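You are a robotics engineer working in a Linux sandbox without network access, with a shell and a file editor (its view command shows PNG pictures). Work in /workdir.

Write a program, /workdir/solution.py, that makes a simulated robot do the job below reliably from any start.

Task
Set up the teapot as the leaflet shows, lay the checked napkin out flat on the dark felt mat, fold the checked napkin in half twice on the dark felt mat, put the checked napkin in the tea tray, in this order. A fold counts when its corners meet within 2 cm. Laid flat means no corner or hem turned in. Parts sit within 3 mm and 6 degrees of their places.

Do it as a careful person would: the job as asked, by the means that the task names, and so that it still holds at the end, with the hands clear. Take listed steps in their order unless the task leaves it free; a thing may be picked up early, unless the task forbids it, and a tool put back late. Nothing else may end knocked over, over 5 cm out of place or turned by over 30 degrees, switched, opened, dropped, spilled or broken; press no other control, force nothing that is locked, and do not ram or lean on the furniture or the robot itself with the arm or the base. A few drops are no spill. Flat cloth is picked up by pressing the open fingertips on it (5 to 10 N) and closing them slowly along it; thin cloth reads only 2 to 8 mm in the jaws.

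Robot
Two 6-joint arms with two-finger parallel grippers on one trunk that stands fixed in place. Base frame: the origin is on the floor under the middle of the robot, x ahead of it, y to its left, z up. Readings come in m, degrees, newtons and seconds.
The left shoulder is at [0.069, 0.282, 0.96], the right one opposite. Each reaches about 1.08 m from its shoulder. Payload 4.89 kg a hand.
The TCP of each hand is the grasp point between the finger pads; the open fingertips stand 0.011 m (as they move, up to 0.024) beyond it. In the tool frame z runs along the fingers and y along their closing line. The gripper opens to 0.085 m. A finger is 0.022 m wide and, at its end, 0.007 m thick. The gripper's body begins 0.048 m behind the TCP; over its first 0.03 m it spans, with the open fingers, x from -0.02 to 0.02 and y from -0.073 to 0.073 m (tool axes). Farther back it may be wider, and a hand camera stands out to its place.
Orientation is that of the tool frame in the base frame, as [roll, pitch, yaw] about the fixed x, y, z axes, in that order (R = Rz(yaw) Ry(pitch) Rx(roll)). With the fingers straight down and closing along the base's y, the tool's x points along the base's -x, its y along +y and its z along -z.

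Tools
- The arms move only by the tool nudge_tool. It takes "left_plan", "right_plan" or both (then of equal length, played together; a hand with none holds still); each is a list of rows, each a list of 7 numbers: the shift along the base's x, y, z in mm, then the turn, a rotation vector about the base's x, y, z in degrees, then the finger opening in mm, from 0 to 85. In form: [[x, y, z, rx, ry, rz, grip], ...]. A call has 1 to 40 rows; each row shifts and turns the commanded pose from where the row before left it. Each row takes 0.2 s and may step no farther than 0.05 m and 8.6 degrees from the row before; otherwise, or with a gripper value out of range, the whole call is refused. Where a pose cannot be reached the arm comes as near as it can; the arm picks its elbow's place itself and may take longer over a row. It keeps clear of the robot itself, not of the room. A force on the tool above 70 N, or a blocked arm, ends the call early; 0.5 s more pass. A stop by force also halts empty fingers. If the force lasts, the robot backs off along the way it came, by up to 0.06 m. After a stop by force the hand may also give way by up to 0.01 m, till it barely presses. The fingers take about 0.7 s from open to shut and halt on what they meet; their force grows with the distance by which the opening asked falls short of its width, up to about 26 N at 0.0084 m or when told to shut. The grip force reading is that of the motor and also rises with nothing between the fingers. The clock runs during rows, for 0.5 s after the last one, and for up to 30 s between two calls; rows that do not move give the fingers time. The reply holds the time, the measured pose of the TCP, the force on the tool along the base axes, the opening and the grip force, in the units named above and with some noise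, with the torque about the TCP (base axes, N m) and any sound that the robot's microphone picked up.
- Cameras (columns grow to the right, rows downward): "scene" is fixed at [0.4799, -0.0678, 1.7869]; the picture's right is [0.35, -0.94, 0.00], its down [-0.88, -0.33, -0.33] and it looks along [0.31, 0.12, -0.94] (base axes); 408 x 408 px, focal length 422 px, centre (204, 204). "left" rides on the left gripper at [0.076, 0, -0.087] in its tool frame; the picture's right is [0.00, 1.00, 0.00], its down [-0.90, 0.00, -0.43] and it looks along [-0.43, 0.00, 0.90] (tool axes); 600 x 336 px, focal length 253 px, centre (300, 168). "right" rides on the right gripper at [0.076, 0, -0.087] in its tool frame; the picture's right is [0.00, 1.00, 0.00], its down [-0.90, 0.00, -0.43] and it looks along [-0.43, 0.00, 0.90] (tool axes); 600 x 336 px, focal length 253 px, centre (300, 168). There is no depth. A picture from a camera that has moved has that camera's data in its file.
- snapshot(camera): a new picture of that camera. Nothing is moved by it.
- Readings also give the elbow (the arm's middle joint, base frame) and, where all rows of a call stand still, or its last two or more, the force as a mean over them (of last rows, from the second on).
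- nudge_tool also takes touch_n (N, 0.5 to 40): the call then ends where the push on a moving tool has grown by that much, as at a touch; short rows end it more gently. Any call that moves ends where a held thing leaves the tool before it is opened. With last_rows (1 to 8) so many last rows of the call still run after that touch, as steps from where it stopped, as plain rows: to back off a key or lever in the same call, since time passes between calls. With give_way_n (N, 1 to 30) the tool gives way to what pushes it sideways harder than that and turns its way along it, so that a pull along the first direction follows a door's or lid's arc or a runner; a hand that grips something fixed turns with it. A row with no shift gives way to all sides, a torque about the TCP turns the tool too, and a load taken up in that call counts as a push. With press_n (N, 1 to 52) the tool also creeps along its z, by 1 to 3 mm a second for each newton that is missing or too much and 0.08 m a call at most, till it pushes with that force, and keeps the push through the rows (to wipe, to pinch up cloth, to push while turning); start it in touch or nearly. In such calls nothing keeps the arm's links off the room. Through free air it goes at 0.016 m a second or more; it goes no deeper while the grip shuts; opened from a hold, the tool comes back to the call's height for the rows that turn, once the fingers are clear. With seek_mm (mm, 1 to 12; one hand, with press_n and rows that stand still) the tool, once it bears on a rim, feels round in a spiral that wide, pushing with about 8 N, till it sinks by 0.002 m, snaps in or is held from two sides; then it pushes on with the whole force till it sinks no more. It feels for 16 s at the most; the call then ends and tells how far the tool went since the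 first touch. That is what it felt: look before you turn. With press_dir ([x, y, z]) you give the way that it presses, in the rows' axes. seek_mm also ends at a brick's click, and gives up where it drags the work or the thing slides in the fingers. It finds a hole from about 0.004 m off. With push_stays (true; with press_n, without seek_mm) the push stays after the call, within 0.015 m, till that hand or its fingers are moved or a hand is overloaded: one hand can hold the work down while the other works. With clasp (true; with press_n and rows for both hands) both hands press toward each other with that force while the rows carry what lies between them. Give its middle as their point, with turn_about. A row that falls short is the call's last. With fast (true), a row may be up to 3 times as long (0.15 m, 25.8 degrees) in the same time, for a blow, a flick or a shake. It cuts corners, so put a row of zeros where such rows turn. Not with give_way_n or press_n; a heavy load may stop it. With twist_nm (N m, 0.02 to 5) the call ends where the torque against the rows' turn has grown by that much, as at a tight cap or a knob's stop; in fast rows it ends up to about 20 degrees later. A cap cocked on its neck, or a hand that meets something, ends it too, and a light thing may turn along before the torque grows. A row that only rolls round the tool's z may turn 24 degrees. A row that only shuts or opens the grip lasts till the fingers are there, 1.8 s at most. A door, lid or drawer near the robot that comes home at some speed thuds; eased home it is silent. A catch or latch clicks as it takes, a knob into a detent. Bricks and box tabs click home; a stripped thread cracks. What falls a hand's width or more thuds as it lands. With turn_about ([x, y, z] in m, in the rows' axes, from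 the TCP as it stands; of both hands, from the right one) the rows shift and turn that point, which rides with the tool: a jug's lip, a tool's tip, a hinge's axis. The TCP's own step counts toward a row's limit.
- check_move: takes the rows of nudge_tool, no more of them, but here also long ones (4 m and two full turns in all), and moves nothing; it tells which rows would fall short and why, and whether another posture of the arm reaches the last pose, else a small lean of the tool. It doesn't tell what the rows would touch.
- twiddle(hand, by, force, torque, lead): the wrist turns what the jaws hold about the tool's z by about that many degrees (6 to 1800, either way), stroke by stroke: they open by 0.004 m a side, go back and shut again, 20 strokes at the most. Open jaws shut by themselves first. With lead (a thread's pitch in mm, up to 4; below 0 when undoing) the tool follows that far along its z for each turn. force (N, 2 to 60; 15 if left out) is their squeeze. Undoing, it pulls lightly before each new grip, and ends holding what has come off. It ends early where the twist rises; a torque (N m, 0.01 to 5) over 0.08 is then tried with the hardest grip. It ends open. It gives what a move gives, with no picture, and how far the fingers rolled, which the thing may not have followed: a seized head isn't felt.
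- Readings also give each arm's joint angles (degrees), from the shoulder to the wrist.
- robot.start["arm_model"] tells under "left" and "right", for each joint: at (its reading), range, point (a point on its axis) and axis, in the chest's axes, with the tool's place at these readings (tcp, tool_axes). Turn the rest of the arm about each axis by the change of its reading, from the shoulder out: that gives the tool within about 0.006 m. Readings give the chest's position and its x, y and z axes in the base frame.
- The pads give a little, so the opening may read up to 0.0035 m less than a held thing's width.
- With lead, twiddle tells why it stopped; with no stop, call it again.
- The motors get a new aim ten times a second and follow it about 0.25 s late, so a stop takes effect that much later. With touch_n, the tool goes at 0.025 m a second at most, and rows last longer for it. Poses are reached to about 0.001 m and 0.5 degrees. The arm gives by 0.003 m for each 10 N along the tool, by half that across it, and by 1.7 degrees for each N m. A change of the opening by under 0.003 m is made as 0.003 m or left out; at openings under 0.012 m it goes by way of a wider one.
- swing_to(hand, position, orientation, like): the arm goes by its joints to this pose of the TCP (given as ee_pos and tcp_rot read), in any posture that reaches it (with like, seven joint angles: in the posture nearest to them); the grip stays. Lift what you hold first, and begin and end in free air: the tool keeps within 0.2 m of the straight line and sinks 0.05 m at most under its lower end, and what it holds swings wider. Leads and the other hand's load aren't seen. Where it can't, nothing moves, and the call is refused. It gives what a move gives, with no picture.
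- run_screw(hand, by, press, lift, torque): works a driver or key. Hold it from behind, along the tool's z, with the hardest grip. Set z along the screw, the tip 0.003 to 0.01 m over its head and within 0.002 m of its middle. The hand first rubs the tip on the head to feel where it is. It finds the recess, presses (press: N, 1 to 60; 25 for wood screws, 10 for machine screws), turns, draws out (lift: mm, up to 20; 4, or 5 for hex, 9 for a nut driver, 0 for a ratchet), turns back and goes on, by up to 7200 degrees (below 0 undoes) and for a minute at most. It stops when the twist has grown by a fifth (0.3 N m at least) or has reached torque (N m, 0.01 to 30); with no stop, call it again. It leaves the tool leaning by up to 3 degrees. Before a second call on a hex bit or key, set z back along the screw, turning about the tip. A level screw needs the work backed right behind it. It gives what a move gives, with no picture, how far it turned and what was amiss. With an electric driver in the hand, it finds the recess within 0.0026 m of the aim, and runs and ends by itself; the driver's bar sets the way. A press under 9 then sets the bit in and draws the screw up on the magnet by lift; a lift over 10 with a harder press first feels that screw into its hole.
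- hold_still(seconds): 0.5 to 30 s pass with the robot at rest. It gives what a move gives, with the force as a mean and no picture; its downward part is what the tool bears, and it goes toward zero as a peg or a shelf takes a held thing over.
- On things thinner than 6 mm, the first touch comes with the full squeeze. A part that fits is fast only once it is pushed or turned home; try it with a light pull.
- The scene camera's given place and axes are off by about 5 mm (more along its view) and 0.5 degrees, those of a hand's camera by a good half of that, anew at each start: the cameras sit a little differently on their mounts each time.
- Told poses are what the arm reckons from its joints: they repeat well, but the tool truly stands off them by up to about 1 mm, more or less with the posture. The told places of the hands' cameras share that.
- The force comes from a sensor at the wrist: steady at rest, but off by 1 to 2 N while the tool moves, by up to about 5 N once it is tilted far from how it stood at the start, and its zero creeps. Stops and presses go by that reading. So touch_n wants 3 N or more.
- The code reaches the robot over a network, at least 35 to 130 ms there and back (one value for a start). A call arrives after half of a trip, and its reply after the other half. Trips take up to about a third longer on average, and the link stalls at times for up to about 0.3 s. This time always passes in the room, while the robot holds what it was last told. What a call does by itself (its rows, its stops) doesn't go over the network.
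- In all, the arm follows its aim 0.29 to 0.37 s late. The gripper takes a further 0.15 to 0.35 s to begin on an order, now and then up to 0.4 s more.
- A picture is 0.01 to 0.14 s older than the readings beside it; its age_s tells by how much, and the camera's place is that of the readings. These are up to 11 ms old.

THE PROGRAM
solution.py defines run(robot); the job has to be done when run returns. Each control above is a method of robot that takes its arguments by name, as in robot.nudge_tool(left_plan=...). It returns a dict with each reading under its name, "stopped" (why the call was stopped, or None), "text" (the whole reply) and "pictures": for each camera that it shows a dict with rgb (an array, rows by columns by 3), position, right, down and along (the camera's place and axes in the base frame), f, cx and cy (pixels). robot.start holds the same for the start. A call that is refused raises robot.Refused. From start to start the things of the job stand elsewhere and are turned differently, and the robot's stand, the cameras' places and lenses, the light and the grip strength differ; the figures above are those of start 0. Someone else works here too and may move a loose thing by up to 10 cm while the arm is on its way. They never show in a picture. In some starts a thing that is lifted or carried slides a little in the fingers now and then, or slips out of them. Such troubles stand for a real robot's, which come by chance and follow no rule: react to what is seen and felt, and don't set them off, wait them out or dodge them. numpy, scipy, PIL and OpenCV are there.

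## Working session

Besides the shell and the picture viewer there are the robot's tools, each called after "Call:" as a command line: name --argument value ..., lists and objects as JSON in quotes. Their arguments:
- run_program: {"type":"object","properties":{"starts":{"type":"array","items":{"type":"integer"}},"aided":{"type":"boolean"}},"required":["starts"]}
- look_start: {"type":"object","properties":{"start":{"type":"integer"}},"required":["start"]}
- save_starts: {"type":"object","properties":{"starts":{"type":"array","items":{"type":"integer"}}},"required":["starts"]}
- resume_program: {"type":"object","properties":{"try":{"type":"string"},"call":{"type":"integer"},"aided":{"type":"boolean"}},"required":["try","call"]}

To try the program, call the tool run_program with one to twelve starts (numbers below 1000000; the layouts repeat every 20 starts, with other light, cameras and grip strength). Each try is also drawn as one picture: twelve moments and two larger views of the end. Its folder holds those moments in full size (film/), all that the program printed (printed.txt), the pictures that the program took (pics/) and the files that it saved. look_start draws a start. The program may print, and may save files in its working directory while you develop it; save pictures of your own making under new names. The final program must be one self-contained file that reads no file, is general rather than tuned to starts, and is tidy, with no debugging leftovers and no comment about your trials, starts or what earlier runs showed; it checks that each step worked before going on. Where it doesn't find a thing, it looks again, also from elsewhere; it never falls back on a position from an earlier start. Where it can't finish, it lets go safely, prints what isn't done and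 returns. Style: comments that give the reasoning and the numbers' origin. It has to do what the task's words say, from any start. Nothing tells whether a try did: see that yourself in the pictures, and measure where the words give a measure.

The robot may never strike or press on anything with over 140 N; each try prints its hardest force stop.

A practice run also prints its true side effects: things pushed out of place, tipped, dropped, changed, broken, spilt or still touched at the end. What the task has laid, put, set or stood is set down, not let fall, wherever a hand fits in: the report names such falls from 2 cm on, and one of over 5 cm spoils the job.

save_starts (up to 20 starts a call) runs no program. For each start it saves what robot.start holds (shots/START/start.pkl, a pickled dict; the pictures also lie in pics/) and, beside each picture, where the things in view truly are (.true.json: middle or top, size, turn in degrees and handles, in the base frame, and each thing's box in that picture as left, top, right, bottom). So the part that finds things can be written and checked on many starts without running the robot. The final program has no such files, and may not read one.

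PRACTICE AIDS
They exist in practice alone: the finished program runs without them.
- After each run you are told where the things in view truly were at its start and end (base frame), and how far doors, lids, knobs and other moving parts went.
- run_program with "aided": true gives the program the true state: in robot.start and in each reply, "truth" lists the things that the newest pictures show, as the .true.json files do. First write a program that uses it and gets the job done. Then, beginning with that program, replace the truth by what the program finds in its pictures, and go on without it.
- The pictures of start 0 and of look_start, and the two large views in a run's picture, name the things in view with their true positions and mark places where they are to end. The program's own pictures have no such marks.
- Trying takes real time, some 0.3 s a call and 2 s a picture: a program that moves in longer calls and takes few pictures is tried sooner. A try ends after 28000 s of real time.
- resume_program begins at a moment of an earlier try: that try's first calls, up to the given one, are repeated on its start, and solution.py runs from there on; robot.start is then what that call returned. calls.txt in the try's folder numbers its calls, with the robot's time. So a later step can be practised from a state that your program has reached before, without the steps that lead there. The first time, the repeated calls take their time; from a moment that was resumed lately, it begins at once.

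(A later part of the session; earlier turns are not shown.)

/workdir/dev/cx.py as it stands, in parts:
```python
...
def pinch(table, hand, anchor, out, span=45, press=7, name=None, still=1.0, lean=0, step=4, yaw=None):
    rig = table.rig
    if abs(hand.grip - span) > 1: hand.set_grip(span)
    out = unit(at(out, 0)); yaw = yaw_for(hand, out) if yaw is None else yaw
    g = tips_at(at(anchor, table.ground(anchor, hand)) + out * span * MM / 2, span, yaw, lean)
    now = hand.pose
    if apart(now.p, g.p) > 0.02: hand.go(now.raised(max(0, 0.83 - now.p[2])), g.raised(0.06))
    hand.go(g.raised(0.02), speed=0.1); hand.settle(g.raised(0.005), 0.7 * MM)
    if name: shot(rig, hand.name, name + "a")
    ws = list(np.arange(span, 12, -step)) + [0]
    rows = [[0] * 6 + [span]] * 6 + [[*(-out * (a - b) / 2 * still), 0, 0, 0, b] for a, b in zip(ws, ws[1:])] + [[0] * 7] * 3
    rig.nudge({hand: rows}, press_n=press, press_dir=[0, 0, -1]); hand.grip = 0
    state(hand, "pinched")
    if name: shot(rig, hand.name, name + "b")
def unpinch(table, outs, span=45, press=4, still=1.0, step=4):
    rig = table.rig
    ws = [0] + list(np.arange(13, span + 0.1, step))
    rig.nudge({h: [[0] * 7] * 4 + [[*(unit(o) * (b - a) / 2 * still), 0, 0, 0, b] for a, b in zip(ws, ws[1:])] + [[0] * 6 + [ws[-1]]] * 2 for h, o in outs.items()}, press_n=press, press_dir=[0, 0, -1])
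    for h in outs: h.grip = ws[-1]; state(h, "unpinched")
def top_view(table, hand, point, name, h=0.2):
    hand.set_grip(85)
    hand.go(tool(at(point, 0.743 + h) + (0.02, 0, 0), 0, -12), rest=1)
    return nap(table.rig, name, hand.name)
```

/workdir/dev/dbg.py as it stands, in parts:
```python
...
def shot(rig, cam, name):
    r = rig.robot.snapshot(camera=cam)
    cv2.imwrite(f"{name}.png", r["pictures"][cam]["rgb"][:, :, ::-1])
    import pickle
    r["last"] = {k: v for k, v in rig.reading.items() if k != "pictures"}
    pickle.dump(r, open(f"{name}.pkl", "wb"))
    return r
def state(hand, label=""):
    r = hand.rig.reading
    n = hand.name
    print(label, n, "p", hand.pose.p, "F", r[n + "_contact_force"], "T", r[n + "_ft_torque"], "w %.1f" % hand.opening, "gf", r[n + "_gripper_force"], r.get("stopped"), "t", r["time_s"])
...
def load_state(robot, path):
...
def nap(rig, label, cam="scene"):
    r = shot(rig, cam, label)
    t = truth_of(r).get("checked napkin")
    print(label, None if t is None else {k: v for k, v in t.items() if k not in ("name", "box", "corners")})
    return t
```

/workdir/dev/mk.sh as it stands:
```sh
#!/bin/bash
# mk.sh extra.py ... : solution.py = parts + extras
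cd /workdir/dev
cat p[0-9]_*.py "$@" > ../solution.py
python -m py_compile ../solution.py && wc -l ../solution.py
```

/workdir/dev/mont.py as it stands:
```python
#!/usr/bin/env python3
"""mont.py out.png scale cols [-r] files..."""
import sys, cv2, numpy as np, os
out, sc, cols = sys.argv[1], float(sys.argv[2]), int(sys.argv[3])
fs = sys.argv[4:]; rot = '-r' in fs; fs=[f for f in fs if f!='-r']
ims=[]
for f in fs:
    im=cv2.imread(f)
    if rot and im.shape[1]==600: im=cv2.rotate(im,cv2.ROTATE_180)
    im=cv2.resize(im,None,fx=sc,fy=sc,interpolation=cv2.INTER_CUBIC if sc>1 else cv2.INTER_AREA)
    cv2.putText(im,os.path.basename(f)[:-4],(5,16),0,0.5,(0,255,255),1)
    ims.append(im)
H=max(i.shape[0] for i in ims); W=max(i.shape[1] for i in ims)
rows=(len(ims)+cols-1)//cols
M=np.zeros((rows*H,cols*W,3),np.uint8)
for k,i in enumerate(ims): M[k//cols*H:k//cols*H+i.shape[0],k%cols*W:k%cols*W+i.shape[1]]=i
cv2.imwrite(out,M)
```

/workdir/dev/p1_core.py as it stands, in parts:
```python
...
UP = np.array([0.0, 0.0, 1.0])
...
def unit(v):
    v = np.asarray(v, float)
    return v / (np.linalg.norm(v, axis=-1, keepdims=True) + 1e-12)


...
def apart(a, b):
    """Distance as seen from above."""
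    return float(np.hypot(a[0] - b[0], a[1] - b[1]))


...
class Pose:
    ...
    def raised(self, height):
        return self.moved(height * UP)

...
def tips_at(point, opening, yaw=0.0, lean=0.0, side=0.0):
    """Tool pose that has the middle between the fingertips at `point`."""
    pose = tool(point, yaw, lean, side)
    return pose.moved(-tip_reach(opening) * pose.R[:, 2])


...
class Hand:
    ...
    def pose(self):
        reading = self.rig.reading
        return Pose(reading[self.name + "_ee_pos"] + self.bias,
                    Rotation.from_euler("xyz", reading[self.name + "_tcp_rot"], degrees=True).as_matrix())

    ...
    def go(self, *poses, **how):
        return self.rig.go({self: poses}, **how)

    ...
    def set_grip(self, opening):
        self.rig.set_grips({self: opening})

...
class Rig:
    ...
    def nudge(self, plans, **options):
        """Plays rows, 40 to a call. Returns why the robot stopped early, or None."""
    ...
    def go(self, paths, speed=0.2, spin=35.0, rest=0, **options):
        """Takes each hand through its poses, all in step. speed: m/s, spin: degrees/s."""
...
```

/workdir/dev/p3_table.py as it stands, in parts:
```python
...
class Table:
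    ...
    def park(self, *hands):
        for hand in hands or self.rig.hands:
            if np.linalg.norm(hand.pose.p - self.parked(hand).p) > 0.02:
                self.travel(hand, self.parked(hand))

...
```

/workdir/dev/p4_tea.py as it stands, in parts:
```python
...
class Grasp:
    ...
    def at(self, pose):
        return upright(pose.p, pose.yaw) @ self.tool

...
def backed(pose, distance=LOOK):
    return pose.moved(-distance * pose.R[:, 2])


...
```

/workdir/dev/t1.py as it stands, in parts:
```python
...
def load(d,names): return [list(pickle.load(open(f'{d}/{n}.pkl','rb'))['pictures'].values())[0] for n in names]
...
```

View /workdir/v/a.png

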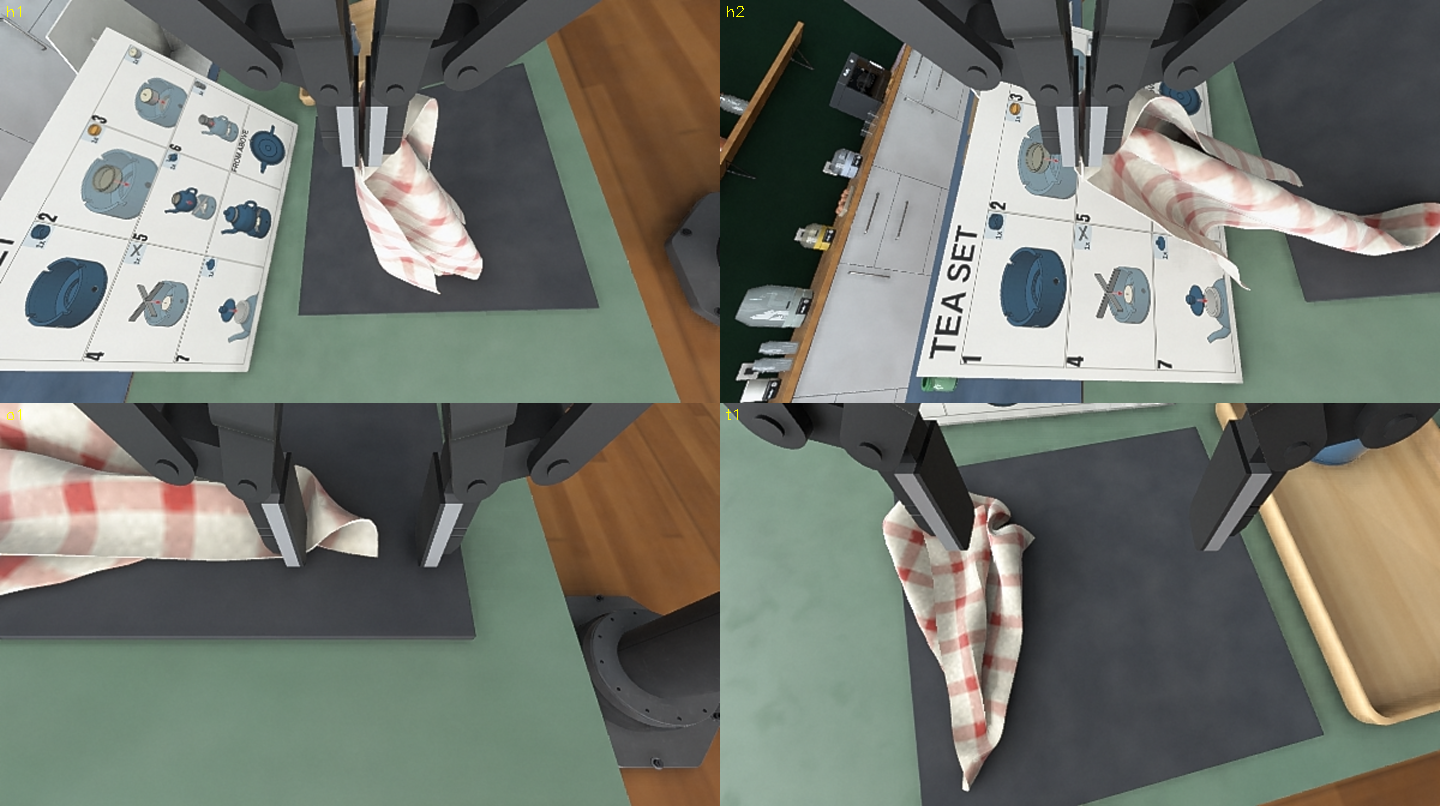

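View /workdir/runs/016_start1/film.png

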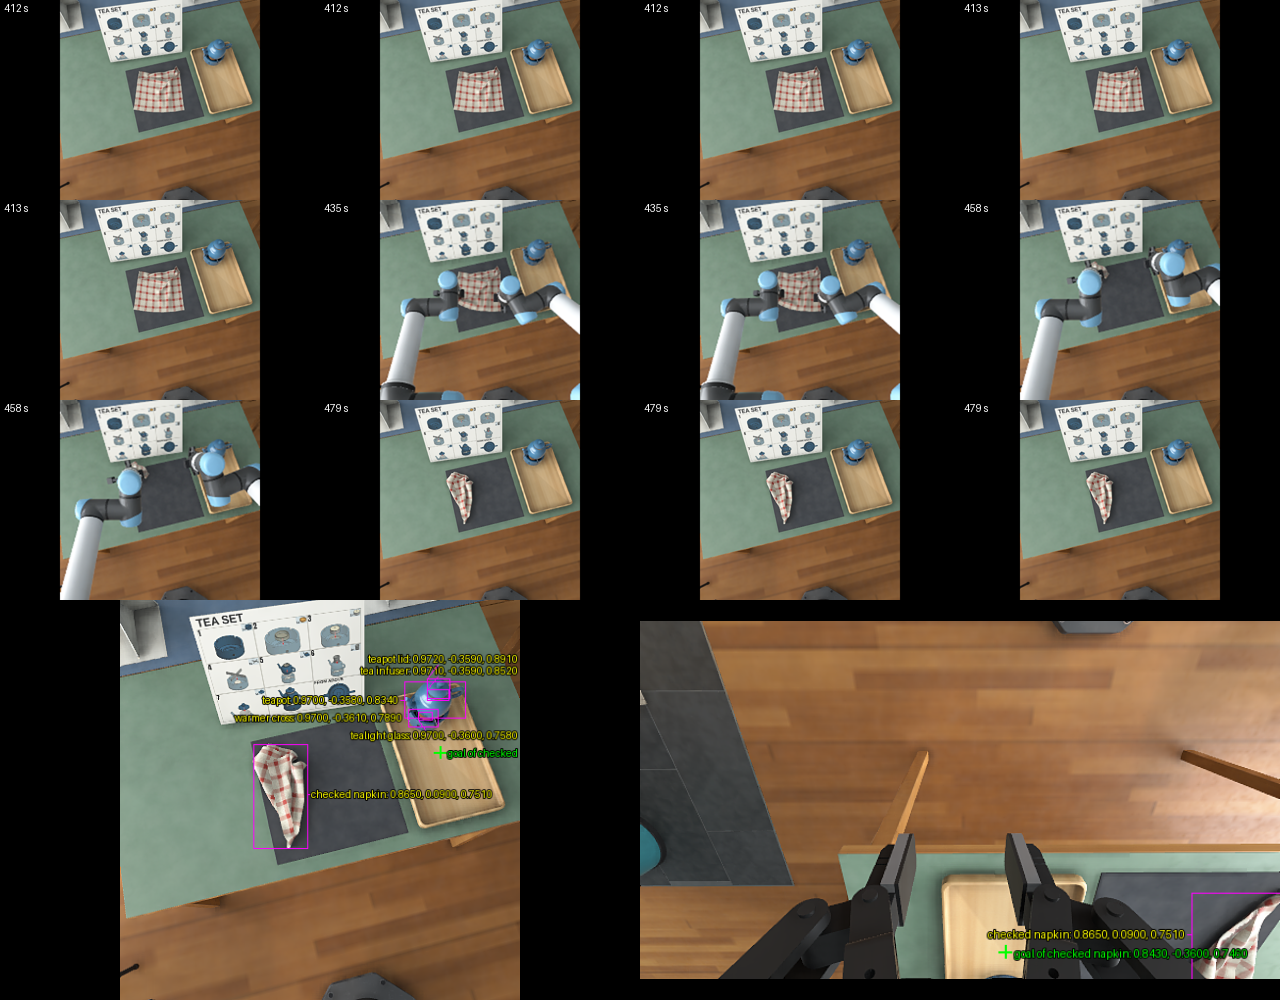

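```bash
cd /workdir/dev; cat > c8.py <<'E'
def run(robot):
    table = load_state(robot, "/workdir/runs/009_start1/state.pkl"); rig = table.rig
    L, R = rig.left, rig.right
    L.grip = 85; R.grip = 40
    t = nap(rig, "t0")
    K = np.array(t["own_corners"])
    hem = unit(at(K[0] - K[3], 0)); inward = np.cross(hem, UP)
    pinch(table, L, K[0] - 0.018 * hem + 0.05 * inward, -inward)
    pinch(table, R, K[3] + 0.018 * hem + 0.05 * inward, -inward)
    print("apart", apart(L.pose.p, R.pose.p))
    def st(label): print(label, "w %.1f %.1f" % (L.opening, R.opening), "gf", rig.reading["left_gripper_force"], rig.reading["right_gripper_force"], L.force, R.force, rig.reading["stopped"])
    rig.go({h: [h.pose.raised(0.05)] for h in (L, R)}, speed=0.08); st("up")
    def pair(x, z, half, side=0):
        return {L: tips_at((x, -0.03 + half, z), 0, -90, 0, side), R: tips_at((x, -0.03 - half, z), 0, 90, 0, -side)}
    def both(*P, **kw):
        P = [pair(*p) for p in P]
        return rig.go({h: [p[h] for p in P] for h in (L, R)}, **kw)
    half = 0.119
    for z in (0.86, 0.93, 1.0, 1.04):
        both((0.82, z, half, 0), speed=0.1, rest=1); st(z)
    shot(rig, "left", "h1"); shot(rig, "right", "h1r")
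    both((1.0, 1.04, half, 45), rest=3, speed=0.1); nap(rig, "h2", "left"); st("far")
    both((0.98, 1.01, half, 45), (0.89, 0.93, half, 30), speed=0.12);  nap(rig, "h3", "left"); st("mid")
    both((0.74, 0.775, half, 0), (0.715, 0.755, half, 0), speed=0.12); nap(rig, "h4", "left"); st("down")
    both((0.71, 0.748, half, 0), speed=0.05)
    unpinch(table, {L: (-1, 0, 0), R: (-1, 0, 0)})
    shot(rig, "left", "o1"); shot(rig, "right", "o2")
    rig.go({h: [backed(h.pose, 0.05)] for h in (L, R)}, speed=0.08)
    table.park(R)
    top_view(table, L, (0.8, -0.03), "t1", 0.22)
    table.park(L); nap(rig, "s2")
E
./mk.sh dbg.py cx.py c8.py
```

```text
1316 ../solution.py
```

Call:
resume_program --try "012_start1" --call 234 --aided true

```text
start 1: the program ran to its end; ended at 477 s after 38 calls; force stops 0; side effects: none; picture: runs/017_start1/film.png
truly, at the start (base frame, m): tealight glass middle [0.716, -0.19, 0.749], turned 104.0 degrees; tealight middle [0.701, -0.1, 0.751], turned 128.0 degrees; warmer cross middle [0.724, 0.044, 0.75], turned -48.0 degrees; teapot middle [0.907, 0.044, 0.781], turned 112.0 degrees; tea infuser middle [0.791, -0.19, 0.773], turned -86.0 degrees; teapot lid middle [0.853, -0.113, 0.759], turned 176.0 degrees; checked napkin middle [0.797, 0.299, 0.758], its own corners [[0.742, 0.395, 0.757], [0.775, 0.283, 0.741], [0.828, 0.185, 0.741], [0.843, 0.395, 0.741]], 33% lying open; dark felt mat top [0.828, -0.03, 0.743], turned 180.0 degrees; tea tray top [0.843, -0.36, 0.746], turned 180.0 degrees; tea tray middle [0.843, -0.36, 0.752], turned -90.0 degrees
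truly, at the end (base frame, m): tealight glass middle [0.97, -0.36, 0.758], turned 74.0 degrees; warmer cross middle [0.97, -0.361, 0.789], turned -90.0 degrees; teapot middle [0.97, -0.358, 0.834], turned -90.0 degrees; tea infuser middle [0.971, -0.359, 0.852], turned -100.0 degrees; teapot lid middle [0.972, -0.359, 0.891], turned 159.0 degrees; checked napkin middle [0.8, -0.028, 0.747], its own corners [[0.657, 0.099, 0.744], [0.933, 0.106, 0.744], [0.928, -0.166, 0.758], [0.716, -0.153, 0.744]], 89% lying open; dark felt mat top [0.828, -0.03, 0.743], turned 180.0 degrees; tea tray top [0.843, -0.36, 0.746], turned 180.0 degrees
t0 {'centre': [0.855, -0.014, 0.747], 'top_z': 0.766, 'own_corners': [[0.775, 0.151, 0.744], [0.936, 0.086, 0.754], [0.957, -0.137, 0.766], [0.706, -0.116, 0.744]], 'lies_open': 0.78}
pinched left p [0.8185 0.1206 0.7677] F [-2.8, 1.0, 6.3] T [-0.02, 0.04, -0.01] w 2.0 gf 20.5 None t 428.1
pinched right p [ 0.7583 -0.1108  0.7687] F [-4.0, 0.1, 7.8] T [0.09, 0.03, 0.02] w 2.5 gf 2.3 None t 440.9
apart 0.23903800960274144
up w 2.0 2.5 gf 21.1 3.1 [-0.6  0.6 -0.3] [ 0.3 -0.3 -0.6] None
0.86 w 2.0 2.5 gf 20.7 2.7 [-0.1  0.6 -0.1] [ 0.2 -0.5 -0.5] None
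0.93 w 2.0 2.5 gf 21.1 2.7 [-0.2  0.3 -0.2] [ 0.6  0.1 -0.5] None
1.0 w 2.0 2.5 gf 20.5 2.5 [ 0.  -0.1  0.1] [ 0.2  0.3 -0.9] None
1.04 w 2.0 2.5 gf 21.3 2.8 [-0.2 -0.4 -0.2] [ 0.2 -0.2 -0.1] None
h2 {'centre': [1.012, -0.028, 0.949], 'top_z': 1.052, 'own_corners': [[1.005, 0.105, 1.024], [1.022, 0.105, 0.827], [1.036, -0.159, 0.825], [0.999, -0.155, 1.021]], 'lies_open': 0.17}
far w 2.0 2.5 gf 21.2 2.9 [ 1.8 -0.2  0.3] [1.4 0.5 3.2] None
h3 {'centre': [0.914, -0.028, 0.843], 'top_z': 0.945, 'own_corners': [[0.892, 0.105, 0.914], [0.949, 0.104, 0.744], [0.962, -0.157, 0.744], [0.886, -0.155, 0.912]], 'lies_open': 0.32}
mid w 2.0 2.5 gf 20.9 2.5 [2.1 0.5 0.6] [ 1.6 -0.1  2.5] None
h4 {'centre': [0.811, -0.028, 0.749], 'top_z': 0.782, 'own_corners': [[0.705, 0.104, 0.744], [0.941, 0.105, 0.744], [0.936, -0.167, 0.757], [0.712, -0.154, 0.743]], 'lies_open': 0.81}
down w 2.0 2.5 gf 21.0 2.4 [0.3 0.2 0.3] [ 1.1 -0.3  3.3] None
unpinched left p [0.6878 0.0888 0.7653] F [2.0, 0.0, 4.4] T [-0.06, 0.06, 0.01] w 45.1 gf 0.2 None t 463.1
unpinched right p [ 0.6883 -0.1489  0.7665] F [2.7, -0.1, 3.4] T [0.07, 0.02, 0.01] w 45.9 gf 1.7 None t 463.1
t1 {'centre': [0.8, -0.028, 0.747], 'top_z': 0.778, 'own_corners': [[0.657, 0.099, 0.744], [0.933, 0.106, 0.744], [0.928, -0.166, 0.758], [0.716, -0.153, 0.744]], 'lies_open': 0.89}
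s2 {'centre': [0.8, -0.028, 0.747], 'top_z': 0.778, 'own_corners': [[0.657, 0.099, 0.744], [0.933, 0.106, 0.744], [0.928, -0.166, 0.758], [0.716, -0.153, 0.744]], 'lies_open': 0.89}
```

```bash
cd /workdir/runs/017_start1; cat printed.txt; python ../../dev/mont.py ../../v/a.png 1.2 2 -r h1.png h1r.png h2.png h3.png h4.png o1.png o2.png t1.png
```

```text
t0 {'centre': [0.855, -0.014, 0.747], 'top_z': 0.766, 'own_corners': [[0.775, 0.151, 0.744], [0.936, 0.086, 0.754], [0.957, -0.137, 0.766], [0.706, -0.116, 0.744]], 'lies_open': 0.78}
pinched left p [0.8185 0.1206 0.7677] F [-2.8, 1.0, 6.3] T [-0.02, 0.04, -0.01] w 2.0 gf 20.5 None t 428.1
pinched right p [ 0.7583 -0.1108  0.7687] F [-4.0, 0.1, 7.8] T [0.09, 0.03, 0.02] w 2.5 gf 2.3 None t 440.9
apart 0.23903800960274144
up w 2.0 2.5 gf 21.1 3.1 [-0.6  0.6 -0.3] [ 0.3 -0.3 -0.6] None
0.86 w 2.0 2.5 gf 20.7 2.7 [-0.1  0.6 -0.1] [ 0.2 -0.5 -0.5] None
0.93 w 2.0 2.5 gf 21.1 2.7 [-0.2  0.3 -0.2] [ 0.6  0.1 -0.5] None
1.0 w 2.0 2.5 gf 20.5 2.5 [ 0.  -0.1  0.1] [ 0.2  0.3 -0.9] None
1.04 w 2.0 2.5 gf 21.3 2.8 [-0.2 -0.4 -0.2] [ 0.2 -0.2 -0.1] None
h2 {'centre': [1.012, -0.028, 0.949], 'top_z': 1.052, 'own_corners': [[1.005, 0.105, 1.024], [1.022, 0.105, 0.827], [1.036, -0.159, 0.825], [0.999, -0.155, 1.021]], 'lies_open': 0.17}
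far w 2.0 2.5 gf 21.2 2.9 [ 1.8 -0.2  0.3] [1.4 0.5 3.2] None
h3 {'centre': [0.914, -0.028, 0.843], 'top_z': 0.945, 'own_corners': [[0.892, 0.105, 0.914], [0.949, 0.104, 0.744], [0.962, -0.157, 0.744], [0.886, -0.155, 0.912]], 'lies_open': 0.32}
mid w 2.0 2.5 gf 20.9 2.5 [2.1 0.5 0.6] [ 1.6 -0.1  2.5] None
h4 {'centre': [0.811, -0.028, 0.749], 'top_z': 0.782, 'own_corners': [[0.705, 0.104, 0.744], [0.941, 0.105, 0.744], [0.936, -0.167, 0.757], [0.712, -0.154, 0.743]], 'lies_open': 0.81}
down w 2.0 2.5 gf 21.0 2.4 [0.3 0.2 0.3] [ 1.1 -0.3  3.3] None
unpinched left p [0.6878 0.0888 0.7653] F [2.0, 0.0, 4.4] T [-0.06, 0.06, 0.01] w 45.1 gf 0.2 None t 463.1
unpinched right p [ 0.6883 -0.1489  0.7665] F [2.7, -0.1, 3.4] T [0.07, 0.02, 0.01] w 45.9 gf 1.7 None t 463.1
t1 {'centre': [0.8, -0.028, 0.747], 'top_z': 0.778, 'own_corners': [[0.657, 0.099, 0.744], [0.933, 0.106, 0.744], [0.928, -0.166, 0.758], [0.716, -0.153, 0.744]], 'lies_open': 0.89}
s2 {'centre': [0.8, -0.028, 0.747], 'top_z': 0.778, 'own_corners': [[0.657, 0.099, 0.744], [0.933, 0.106, 0.744], [0.928, -0.166, 0.758], [0.716, -0.153, 0.744]], 'lies_open': 0.89}
```

View /workdir/v/a.png

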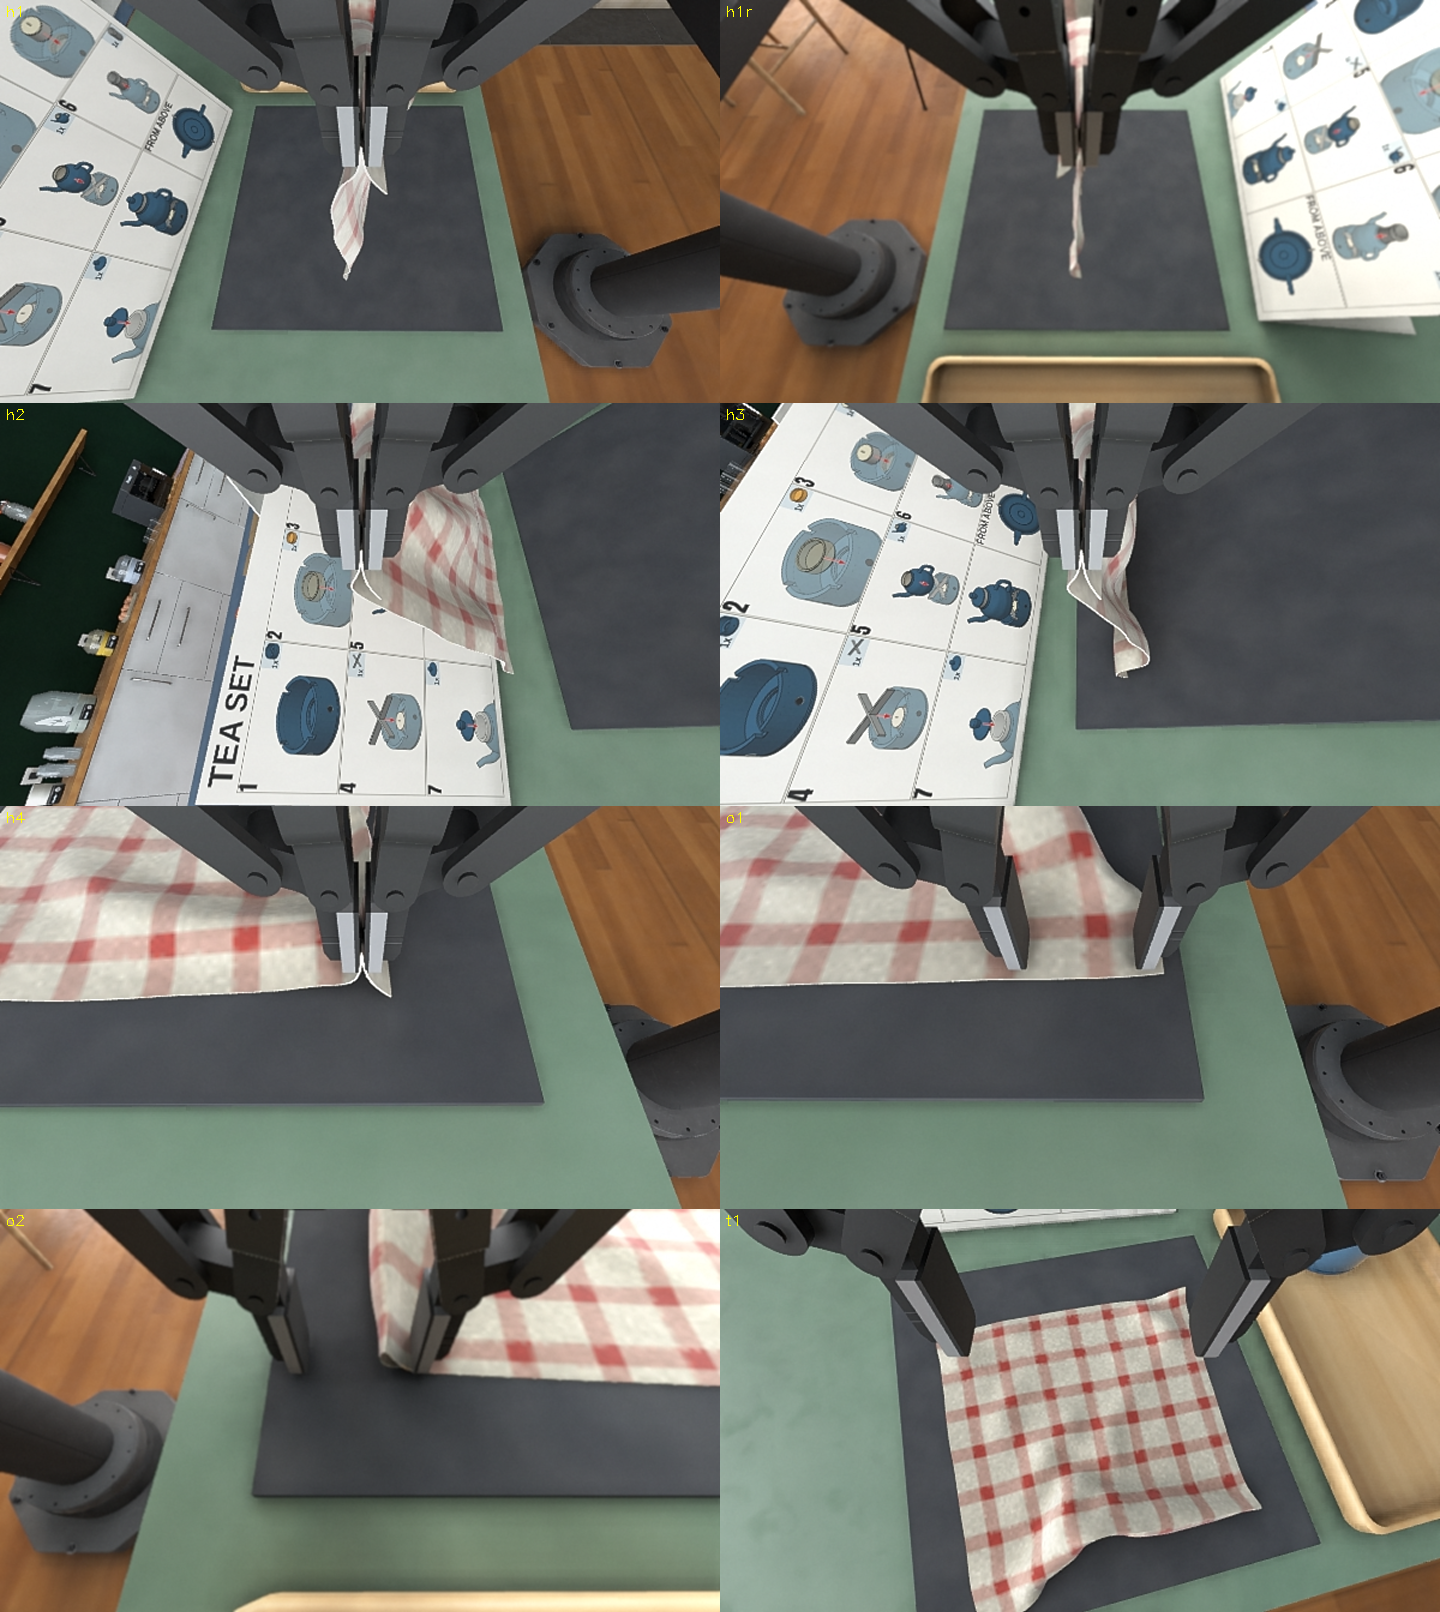

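```bash
cd /workdir/runs; grep -h "gf" 010_start1/printed.txt 011_start1/printed.txt 012_start1/printed.txt 013_start1/printed.txt 014_start1/printed.txt | cut -c1-170; grep -h "gf" 00[2-8]*/printed.txt | cut -c1-170 | head -40; python - <<'E'
import pickle
r=pickle.load(open('/workdir/runs/017_start1/h1.pkl','rb'))
print(r['last']['text'])
E
```

```text
above left p [0.8229 0.2025 0.7676] F [-0.4, 0.3, 0.8] T [-0.04, -0.04, 0.02] w 40.0 gf 0.0 None t 317.9
pinched left p [0.8235 0.2016 0.7647] F [0.4, 0.4, 5.8] T [-0.08, -0.02, 0.0] w 1.7 gf 21.4 None t 323.6
up left p [0.8232 0.2019 0.8112] F [0.1, 0.3, 0.4] T [-0.06, 0.02, -0.03] w 1.7 gf 20.9 None t 325.9
high left p [0.725  0.0622 1.222 ] F [0.2, -0.1, 0.3] T [0.01, 0.04, -0.03] w 1.7 gf 21.4 None t 330.9
pinched left p [0.8237 0.2035 0.7646] F [0.8, 0.4, 5.6] T [-0.1, -0.06, -0.01] w 1.7 gf 12.3 None t 311.3
pinched right p [ 0.7794 -0.1574  0.7677] F [-2.7, -0.5, 7.4] T [0.02, 0.19, -0.02] w 8.7 gf 18.4 None t 361.2
pinched left p [0.7175 0.0375 0.7679] F [-1.8, -0.9, 6.6] T [-0.08, -0.04, -0.01] w 1.7 gf 13.1 None t 373.1
 left p [0.7202 0.0606 1.1009] F [-0.3, -0.1, 0.0] T [0.0, -0.04, -0.01] w 1.7 gf 12.8 None t 378.8
 right p [ 0.7189 -0.1211  1.101 ] F [0.4, -0.1, -0.6] T [0.03, 0.05, -0.01] w 2.8 gf 6.1 None t 378.8
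pinched right p [ 0.7306 -0.1088  0.7687] F [0.8, -1.3, 5.9] T [0.01, 0.02, 0.02] w 1.7 gf 0.1 None t 434.6
pinched left p [0.7939 0.1328 0.7676] F [-0.2, 0.9, 7.7] T [-0.12, 0.01, -0.01] w 1.7 gf 0.1 None t 456.6
 left p [0.7798 0.085  1.0609] F [1.4, -0.1, 0.4] T [0.0, 0.24, -0.01] w 0.0 gf 17.0 None t 460.8
 right p [ 0.7804 -0.1451  1.0608] F [0.8, 0.4, 1.9] T [-0.04, 0.28, -0.03] w 0.0 gf 17.2 None t 460.8
 left p [0.7802 0.1154 1.0594] F [1.3, -0.7, 0.5] T [0.07, 0.21, 0.01] w 0.0 gf 17.6 None t 464.7
 right p [ 0.7805 -0.1751  1.0607] F [1.4, 0.5, 2.5] T [-0.05, 0.4, -0.04] w 0.0 gf 17.1 None t 464.7
q0 span 32 N 10 step 4 -> w 0.0 0.0 gf 0.1 z 1.7 f 9.6 dt 4.3
q1 span 45 N 7 step 4 -> w 2.0 2.0 gf 20.3 z 1.8 f 7.7 dt 5.3
q2 span 60 N 7 step 4 -> w 2.5 2.5 gf 4.2 z 1.9 f 7.1 dt 5.5
q3 span 85 N 7 step 4 -> w 2.8 2.5 gf 4.7 z 1.6 f 7.2 dt 9.3
q4 span 60 N 10 step 8 -> w 2.8 2.5 gf 3.9 z 1.9 f 10.6 dt 4.5
q5 span 45 N 15 step 4 -> w 0.0 0.0 gf 17.0 z 1.3 f 15.2 dt 5.1
in left p [0.8761 0.0673 0.8373] F [-0.3, 0.1, 1.6] T [0.0, 0.03, 0.01] w 19.6 gf 0.1 stopped in row 5 (left hand): the force on the tool changed by as much as was asked;
open30 left p [0.8769 0.0669 0.837 ] F [-0.1, 1.3, 0.0] T [0.0, 0.05, 0.02] w 30.0 gf 0.1 None t 43.8
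open34 left p [0.8769 0.067  0.8367] F [-0.3, 0.2, -0.2] T [-0.01, 0.01, 0.03] w 33.3 gf 0.1 None t 45.3
open38 left p [0.8769 0.067  0.8368] F [-0.1, -0.1, -1.9] T [0.03, 0.01, 0.03] w 39.2 gf 0.0 None t 46.7
open45 left p [0.877  0.0671 0.8364] F [0.1, 0.2, 0.7] T [0.04, -0.01, 0.04] w 47.4 gf 0.0 None t 48.2
lifted left p [0.8767 0.0667 0.8361] F [2.1, 0.3, 3.8] T [0.03, -0.07, 0.02] w 48.1 gf 0.1 None t 49.9
down left p [0.8764 0.0659 0.8362] F [-2.0, 0.0, 3.4] T [-0.04, -0.08, -0.01] w 38.5 gf 0.1 stopped in row 3 (left hand): the force on the tool changed by as much as was 
rim left p [0.8884 0.0888 0.8349] F [-0.2, 0.0, 0.1] T [-0.01, -0.04, 0.01] w 20.4 gf 0.1 None t 65.5
shut left p [0.8885 0.0889 0.8354] F [0.2, 0.2, 1.7] T [0.17, -0.11, 0.0] w 6.3 gf 21.6 None t 66.9
lifted left p [0.8882 0.0887 0.8493] F [-0.7, 0.0, -2.8] T [0.08, -0.13, 0.0] w 6.3 gf 21.6 None t 69.0
down left p [0.8886 0.0889 0.836 ] F [-0.5, -0.1, 0.0] T [0.01, -0.03, 0.02] w 6.3 gf 21.4 None t 70.5
shut 0.07 0 left p [0.8912 0.0932 0.8353] F [-0.2, -0.8, 1.6] T [0.13, -0.06, 0.04] w 6.7 gf 28.7 None t 108.8
lifted left p [0.8918 0.0927 0.8468] F [-0.3, -0.6, -2.4] T [0.12, -0.06, 0.0] w 6.7 gf 29.0 None t 110.6
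after left p [0.8918 0.0929 0.847 ] F [-0.6, 0.1, -2.1] T [0.02, -0.09, -0.01] w 6.5 gf 28.5 None t 127.0
shut 0.068 0 left p [0.8932 0.0935 0.8324] F [-0.7, 1.5, 3.0] T [0.23, -0.28, -0.01] w 6.7 gf 28.3 None t 144.8
lifted left p [0.8935 0.0925 0.8437] F [-0.4, -0.7, -2.5] T [0.13, -0.06, -0.02] w 6.5 gf 29.3 None t 146.7
after left p [0.8937 0.093  0.8443] F [-0.6, -0.3, -2.2] T [0.11, -0.1, 0.0] w 6.5 gf 28.9 None t 163.0
shut 0.07 15 left p [0.8884 0.0893 0.8345] F [0.2, -0.5, 1.6] T [0.05, 0.05, 0.02] w 6.7 gf 28.6 None t 180.5
lifted left p [0.8881 0.0899 0.8457] F [-0.2, -0.7, -2.4] T [0.17, -0.03, 0.0] w 6.7 gf 28.8 None t 182.2
after left p [0.8879 0.0889 0.8454] F [-0.5, -0.8, -1.7] T [0.18, -0.03, 0.03] w 6.7 gf 28.6 None t 198.4
shut 0.07 25 left p [0.8841 0.0908 0.8339] F [0.3, 0.5, 2.5] T [0.03, 0.02, -0.02] w 5.5 gf 27.9 None t 216.1
lifted left p [0.8851 0.0903 0.8436] F [-0.1, 0.1, -2.3] T [0.08, -0.03, -0.01] w 5.5 gf 27.2 None t 217.8
after left p [0.8845 0.0902 0.8445] F [-0.5, -0.1, -1.1] T [0.11, -0.02, 0.0] w 3.6 gf 25.4 None t 233.9
time_s: 450.0
left_ee_pos: [0.8216, 0.0894, 1.0643]
left_tcp_rot: [-180.0, 0.1, 90.1]
left_contact_force: [-0.2, -0.4, -0.2]
left_ft_torque: [0.04, 0.01, -0.03]
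left_grip_width: 0.002
left_gripper_force: 21.3
left_joint angles: [14.2, 52.5, 0.0, 24.6, 77.2, 90.0, -75.7]
left_elbow: [0.3849, 0.331, 1.219]
right_ee_pos: [0.819, -0.1493, 1.0636]
right_tcp_rot: [-179.9, 0.4, -89.7]
right_contact_force: [0.2, -0.2, -0.1]
right_ft_torque: [0.04, 0.04, 0.0]
right_grip_width: 0.0025
right_gripper_force: 2.8
right_joint angles: [10.0, 45.8, 0.0, 37.0, 83.0, 89.6, -80.4]
right_elbow: [0.3589, -0.3601, 1.256]
left joints allow a turn about the tool's z of: [100.0, -250.0]
right joints allow a turn about the tool's z of: [250.0, -90.0]
chest position: [-0.0, -0.0, 0.9601]
chest axes: [[1.0, 0.0, 0.0], [0.0, 1.0, 0.0], [0.0, 0.0, 1.0]]
```

```bash
cd /workdir/dev; python - <<'E'
s=open('cx.py').read()
s=s.replace('''    ws = list(np.arange(span, 12, -step)) + [0]
''','''    ws = list(np.arange(span, 12, -step))
''').replace('''for a, b in zip(ws, ws[1:])] + [[0] * 7] * 3
    rig.nudge({hand: rows}, press_n=press, press_dir=[0, 0, -1]); hand.grip = 0
''','''for a, b in zip(ws, ws[1:])] + [[0] * 6 + [ws[-1]]] * 2
    rig.nudge({hand: rows}, press_n=press, press_dir=[0, 0, -1]); state(hand, "gathered")
    hand.set_grip(0)
''')
s+='''
def st(rig, label): print(label, "w %.1f %.1f" % (rig.left.opening, rig.right.opening), "gf", rig.reading["left_gripper_force"], rig.reading["right_gripper_force"], rig.reading["stopped"])
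def both(table, *P, y=-0.03, **kw):
    rig = table.rig
    return rig.go({h: [tips_at((x, y + h.side * half, table.level[h] + z), 0, -90 * h.side, 0, side * h.side) for x, z, half, side in P] for h in rig.hands}, **kw)
'''
open('cx.py','w').write(s)
E
cat > c9.py <<'E'
def run(robot):
    table = load_state(robot, "/workdir/runs/009_start1/state.pkl"); rig = table.rig
    L, R = rig.left, rig.right
    L.grip = 85; R.grip = 40
    t = nap(rig, "t0")
    K = np.array(t["own_corners"])
    hem = unit(at(K[0] - K[3], 0)); inward = np.cross(hem, UP)
    pinch(table, L, K[0] - 0.018 * hem + 0.048 * inward, -inward)
    pinch(table, R, K[3] + 0.018 * hem + 0.048 * inward, -inward)
    print("apart", apart(L.pose.p, R.pose.p))
    rig.go({h: [h.pose.raised(0.05)] for h in (L, R)}, speed=0.08); st(rig, "up")
    half = 0.121
    both(table, (0.85, 0.25, half, 15), (1.0, 0.27, half, 45), rest=3, speed=0.12); nap(rig, "h2", "left"); st(rig, "far")
    both(table, (0.98, 0.24, half, 45), (0.89, 0.18, half, 30), (0.73, 0.04, half, 0), (0.715, 0.022, half, 0), speed=0.12); nap(rig, "h4", "left"); shot(rig, "right", "h5"); st(rig, "down")
    both(table, (0.725, 0.002, half, 0), speed=0.04)
    shot(rig, "left", "h6"); shot(rig, "right", "h7")
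    rig.nudge({h: [[0] * 7] * 3 + [[-5, 0, 0, 0, 0, 0, 0]] * 4 for h in (L, R)}, press_n=3, press_dir=[0, 0, -1])
    unpinch(table, {L: (-1, 0, 0), R: (-1, 0, 0)})
    shot(rig, "left", "o1"); shot(rig, "right", "o2")
    rig.go({h: [backed(h.pose, 0.05)] for h in (L, R)}, speed=0.08)
    table.park(R)
    top_view(table, L, (0.76, -0.03), "t1", 0.26)
    table.park(L); nap(rig, "s2")
E
./mk.sh dbg.py cx.py c9.py
```

```text
1314 ../solution.py
```

Call:
resume_program --try "012_start1" --call 234 --aided true

```text
start 1: the program ran to its end; ended at 483 s after 36 calls; force stops 0; side effects: none; picture: runs/018_start1/film.png
truly, at the start (base frame, m): tealight glass middle [0.716, -0.19, 0.749], turned 104.0 degrees; tealight middle [0.701, -0.1, 0.751], turned 128.0 degrees; warmer cross middle [0.724, 0.044, 0.75], turned -48.0 degrees; teapot middle [0.907, 0.044, 0.781], turned 112.0 degrees; tea infuser middle [0.791, -0.19, 0.773], turned -86.0 degrees; teapot lid middle [0.853, -0.113, 0.759], turned 176.0 degrees; checked napkin middle [0.797, 0.299, 0.758], its own corners [[0.742, 0.395, 0.757], [0.775, 0.283, 0.741], [0.828, 0.185, 0.741], [0.843, 0.395, 0.741]], 33% lying open; dark felt mat top [0.828, -0.03, 0.743], turned 180.0 degrees; tea tray top [0.843, -0.36, 0.746], turned 180.0 degrees; tea tray middle [0.843, -0.36, 0.752], turned -90.0 degrees
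truly, at the end (base frame, m): tealight glass middle [0.97, -0.36, 0.758], turned 74.0 degrees; tealight middle [0.97, -0.36, 0.764], turned 105.0 degrees; warmer cross middle [0.97, -0.361, 0.789], turned -90.0 degrees; teapot middle [0.97, -0.358, 0.834], turned -90.0 degrees; tea infuser middle [0.971, -0.359, 0.852], turned -100.0 degrees; teapot lid middle [0.972, -0.359, 0.891], turned 159.0 degrees; checked napkin middle [0.794, -0.03, 0.746], its own corners [[0.655, 0.103, 0.744], [0.931, 0.104, 0.744], [0.926, -0.168, 0.757], [0.652, -0.157, 0.745]], 95% lying open; dark felt mat top [0.828, -0.03, 0.743], turned 180.0 degrees; tea tray top [0.843, -0.36, 0.746], turned 180.0 degrees
t0 {'centre': [0.855, -0.014, 0.747], 'top_z': 0.766, 'own_corners': [[0.775, 0.151, 0.744], [0.936, 0.086, 0.754], [0.957, -0.137, 0.766], [0.706, -0.116, 0.744]], 'lies_open': 0.78}
gathered left p [0.8101 0.123  0.768 ] F [-3.7, 1.4, 6.7] T [-0.11, 0.02, 0.0] w 11.5 gf 0.0 None t 427.5
pinched left p [0.8111 0.1227 0.7678] F [-0.7, 0.1, 5.7] T [-0.08, -0.01, 0.0] w 2.8 gf 3.2 None t 433.4
gathered right p [ 0.7503 -0.1084  0.7688] F [-2.8, 1.8, 7.5] T [0.04, 0.1, 0.0] w 12.0 gf 0.0 None t 445.9
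pinched right p [ 0.7519 -0.1086  0.7689] F [2.6, -0.1, 6.5] T [-0.01, 0.0, 0.02] w 3.6 gf 3.4 None t 451.8
apart 0.23871621480844113
up w 2.5 2.0 gf 1.5 20.4 None
h2 {'centre': [1.012, -0.029, 0.919], 'top_z': 1.023, 'own_corners': [[1.008, 0.106, 0.996], [1.016, 0.106, 0.796], [1.021, -0.162, 0.795], [1.003, -0.159, 0.991]], 'lies_open': 0.16}
far w 2.0 2.0 gf 21.1 20.9 None
h4 {'centre': [0.808, -0.03, 0.749], 'top_z': 0.781, 'own_corners': [[0.713, 0.106, 0.748], [0.94, 0.105, 0.744], [0.936, -0.168, 0.756], [0.709, -0.158, 0.745]], 'lies_open': 0.85}
down w 2.0 2.0 gf 21.2 20.6 None
unpinched left p [0.6828 0.0904 0.7655] F [2.8, 0.0, 4.1] T [-0.04, 0.11, 0.01] w 44.8 gf 0.1 None t 469.3
unpinched right p [ 0.6823 -0.1516  0.7663] F [1.5, -1.1, 4.2] T [0.03, 0.19, 0.01] w 45.6 gf 0.1 None t 469.3
t1 {'centre': [0.794, -0.03, 0.746], 'top_z': 0.762, 'own_corners': [[0.655, 0.103, 0.744], [0.931, 0.104, 0.744], [0.926, -0.168, 0.757], [0.652, -0.157, 0.745]], 'lies_open': 0.95}
s2 {'centre': [0.794, -0.03, 0.746], 'top_z': 0.762, 'own_corners': [[0.655, 0.103, 0.744], [0.931, 0.104, 0.744], [0.926, -0.168, 0.757], [0.652, -0.157, 0.745]], 'lies_open': 0.95}
```

```bash
cd /workdir/runs/018_start1; tail -2 calls.txt; python ../../dev/mont.py ../../v/a.png 1.2 2 -r h4.png h5.png h6.png h7.png o1.png o2.png t1.png
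```

```text
269 483.3 s nudge_tool
270 483.4 s snapshot
```

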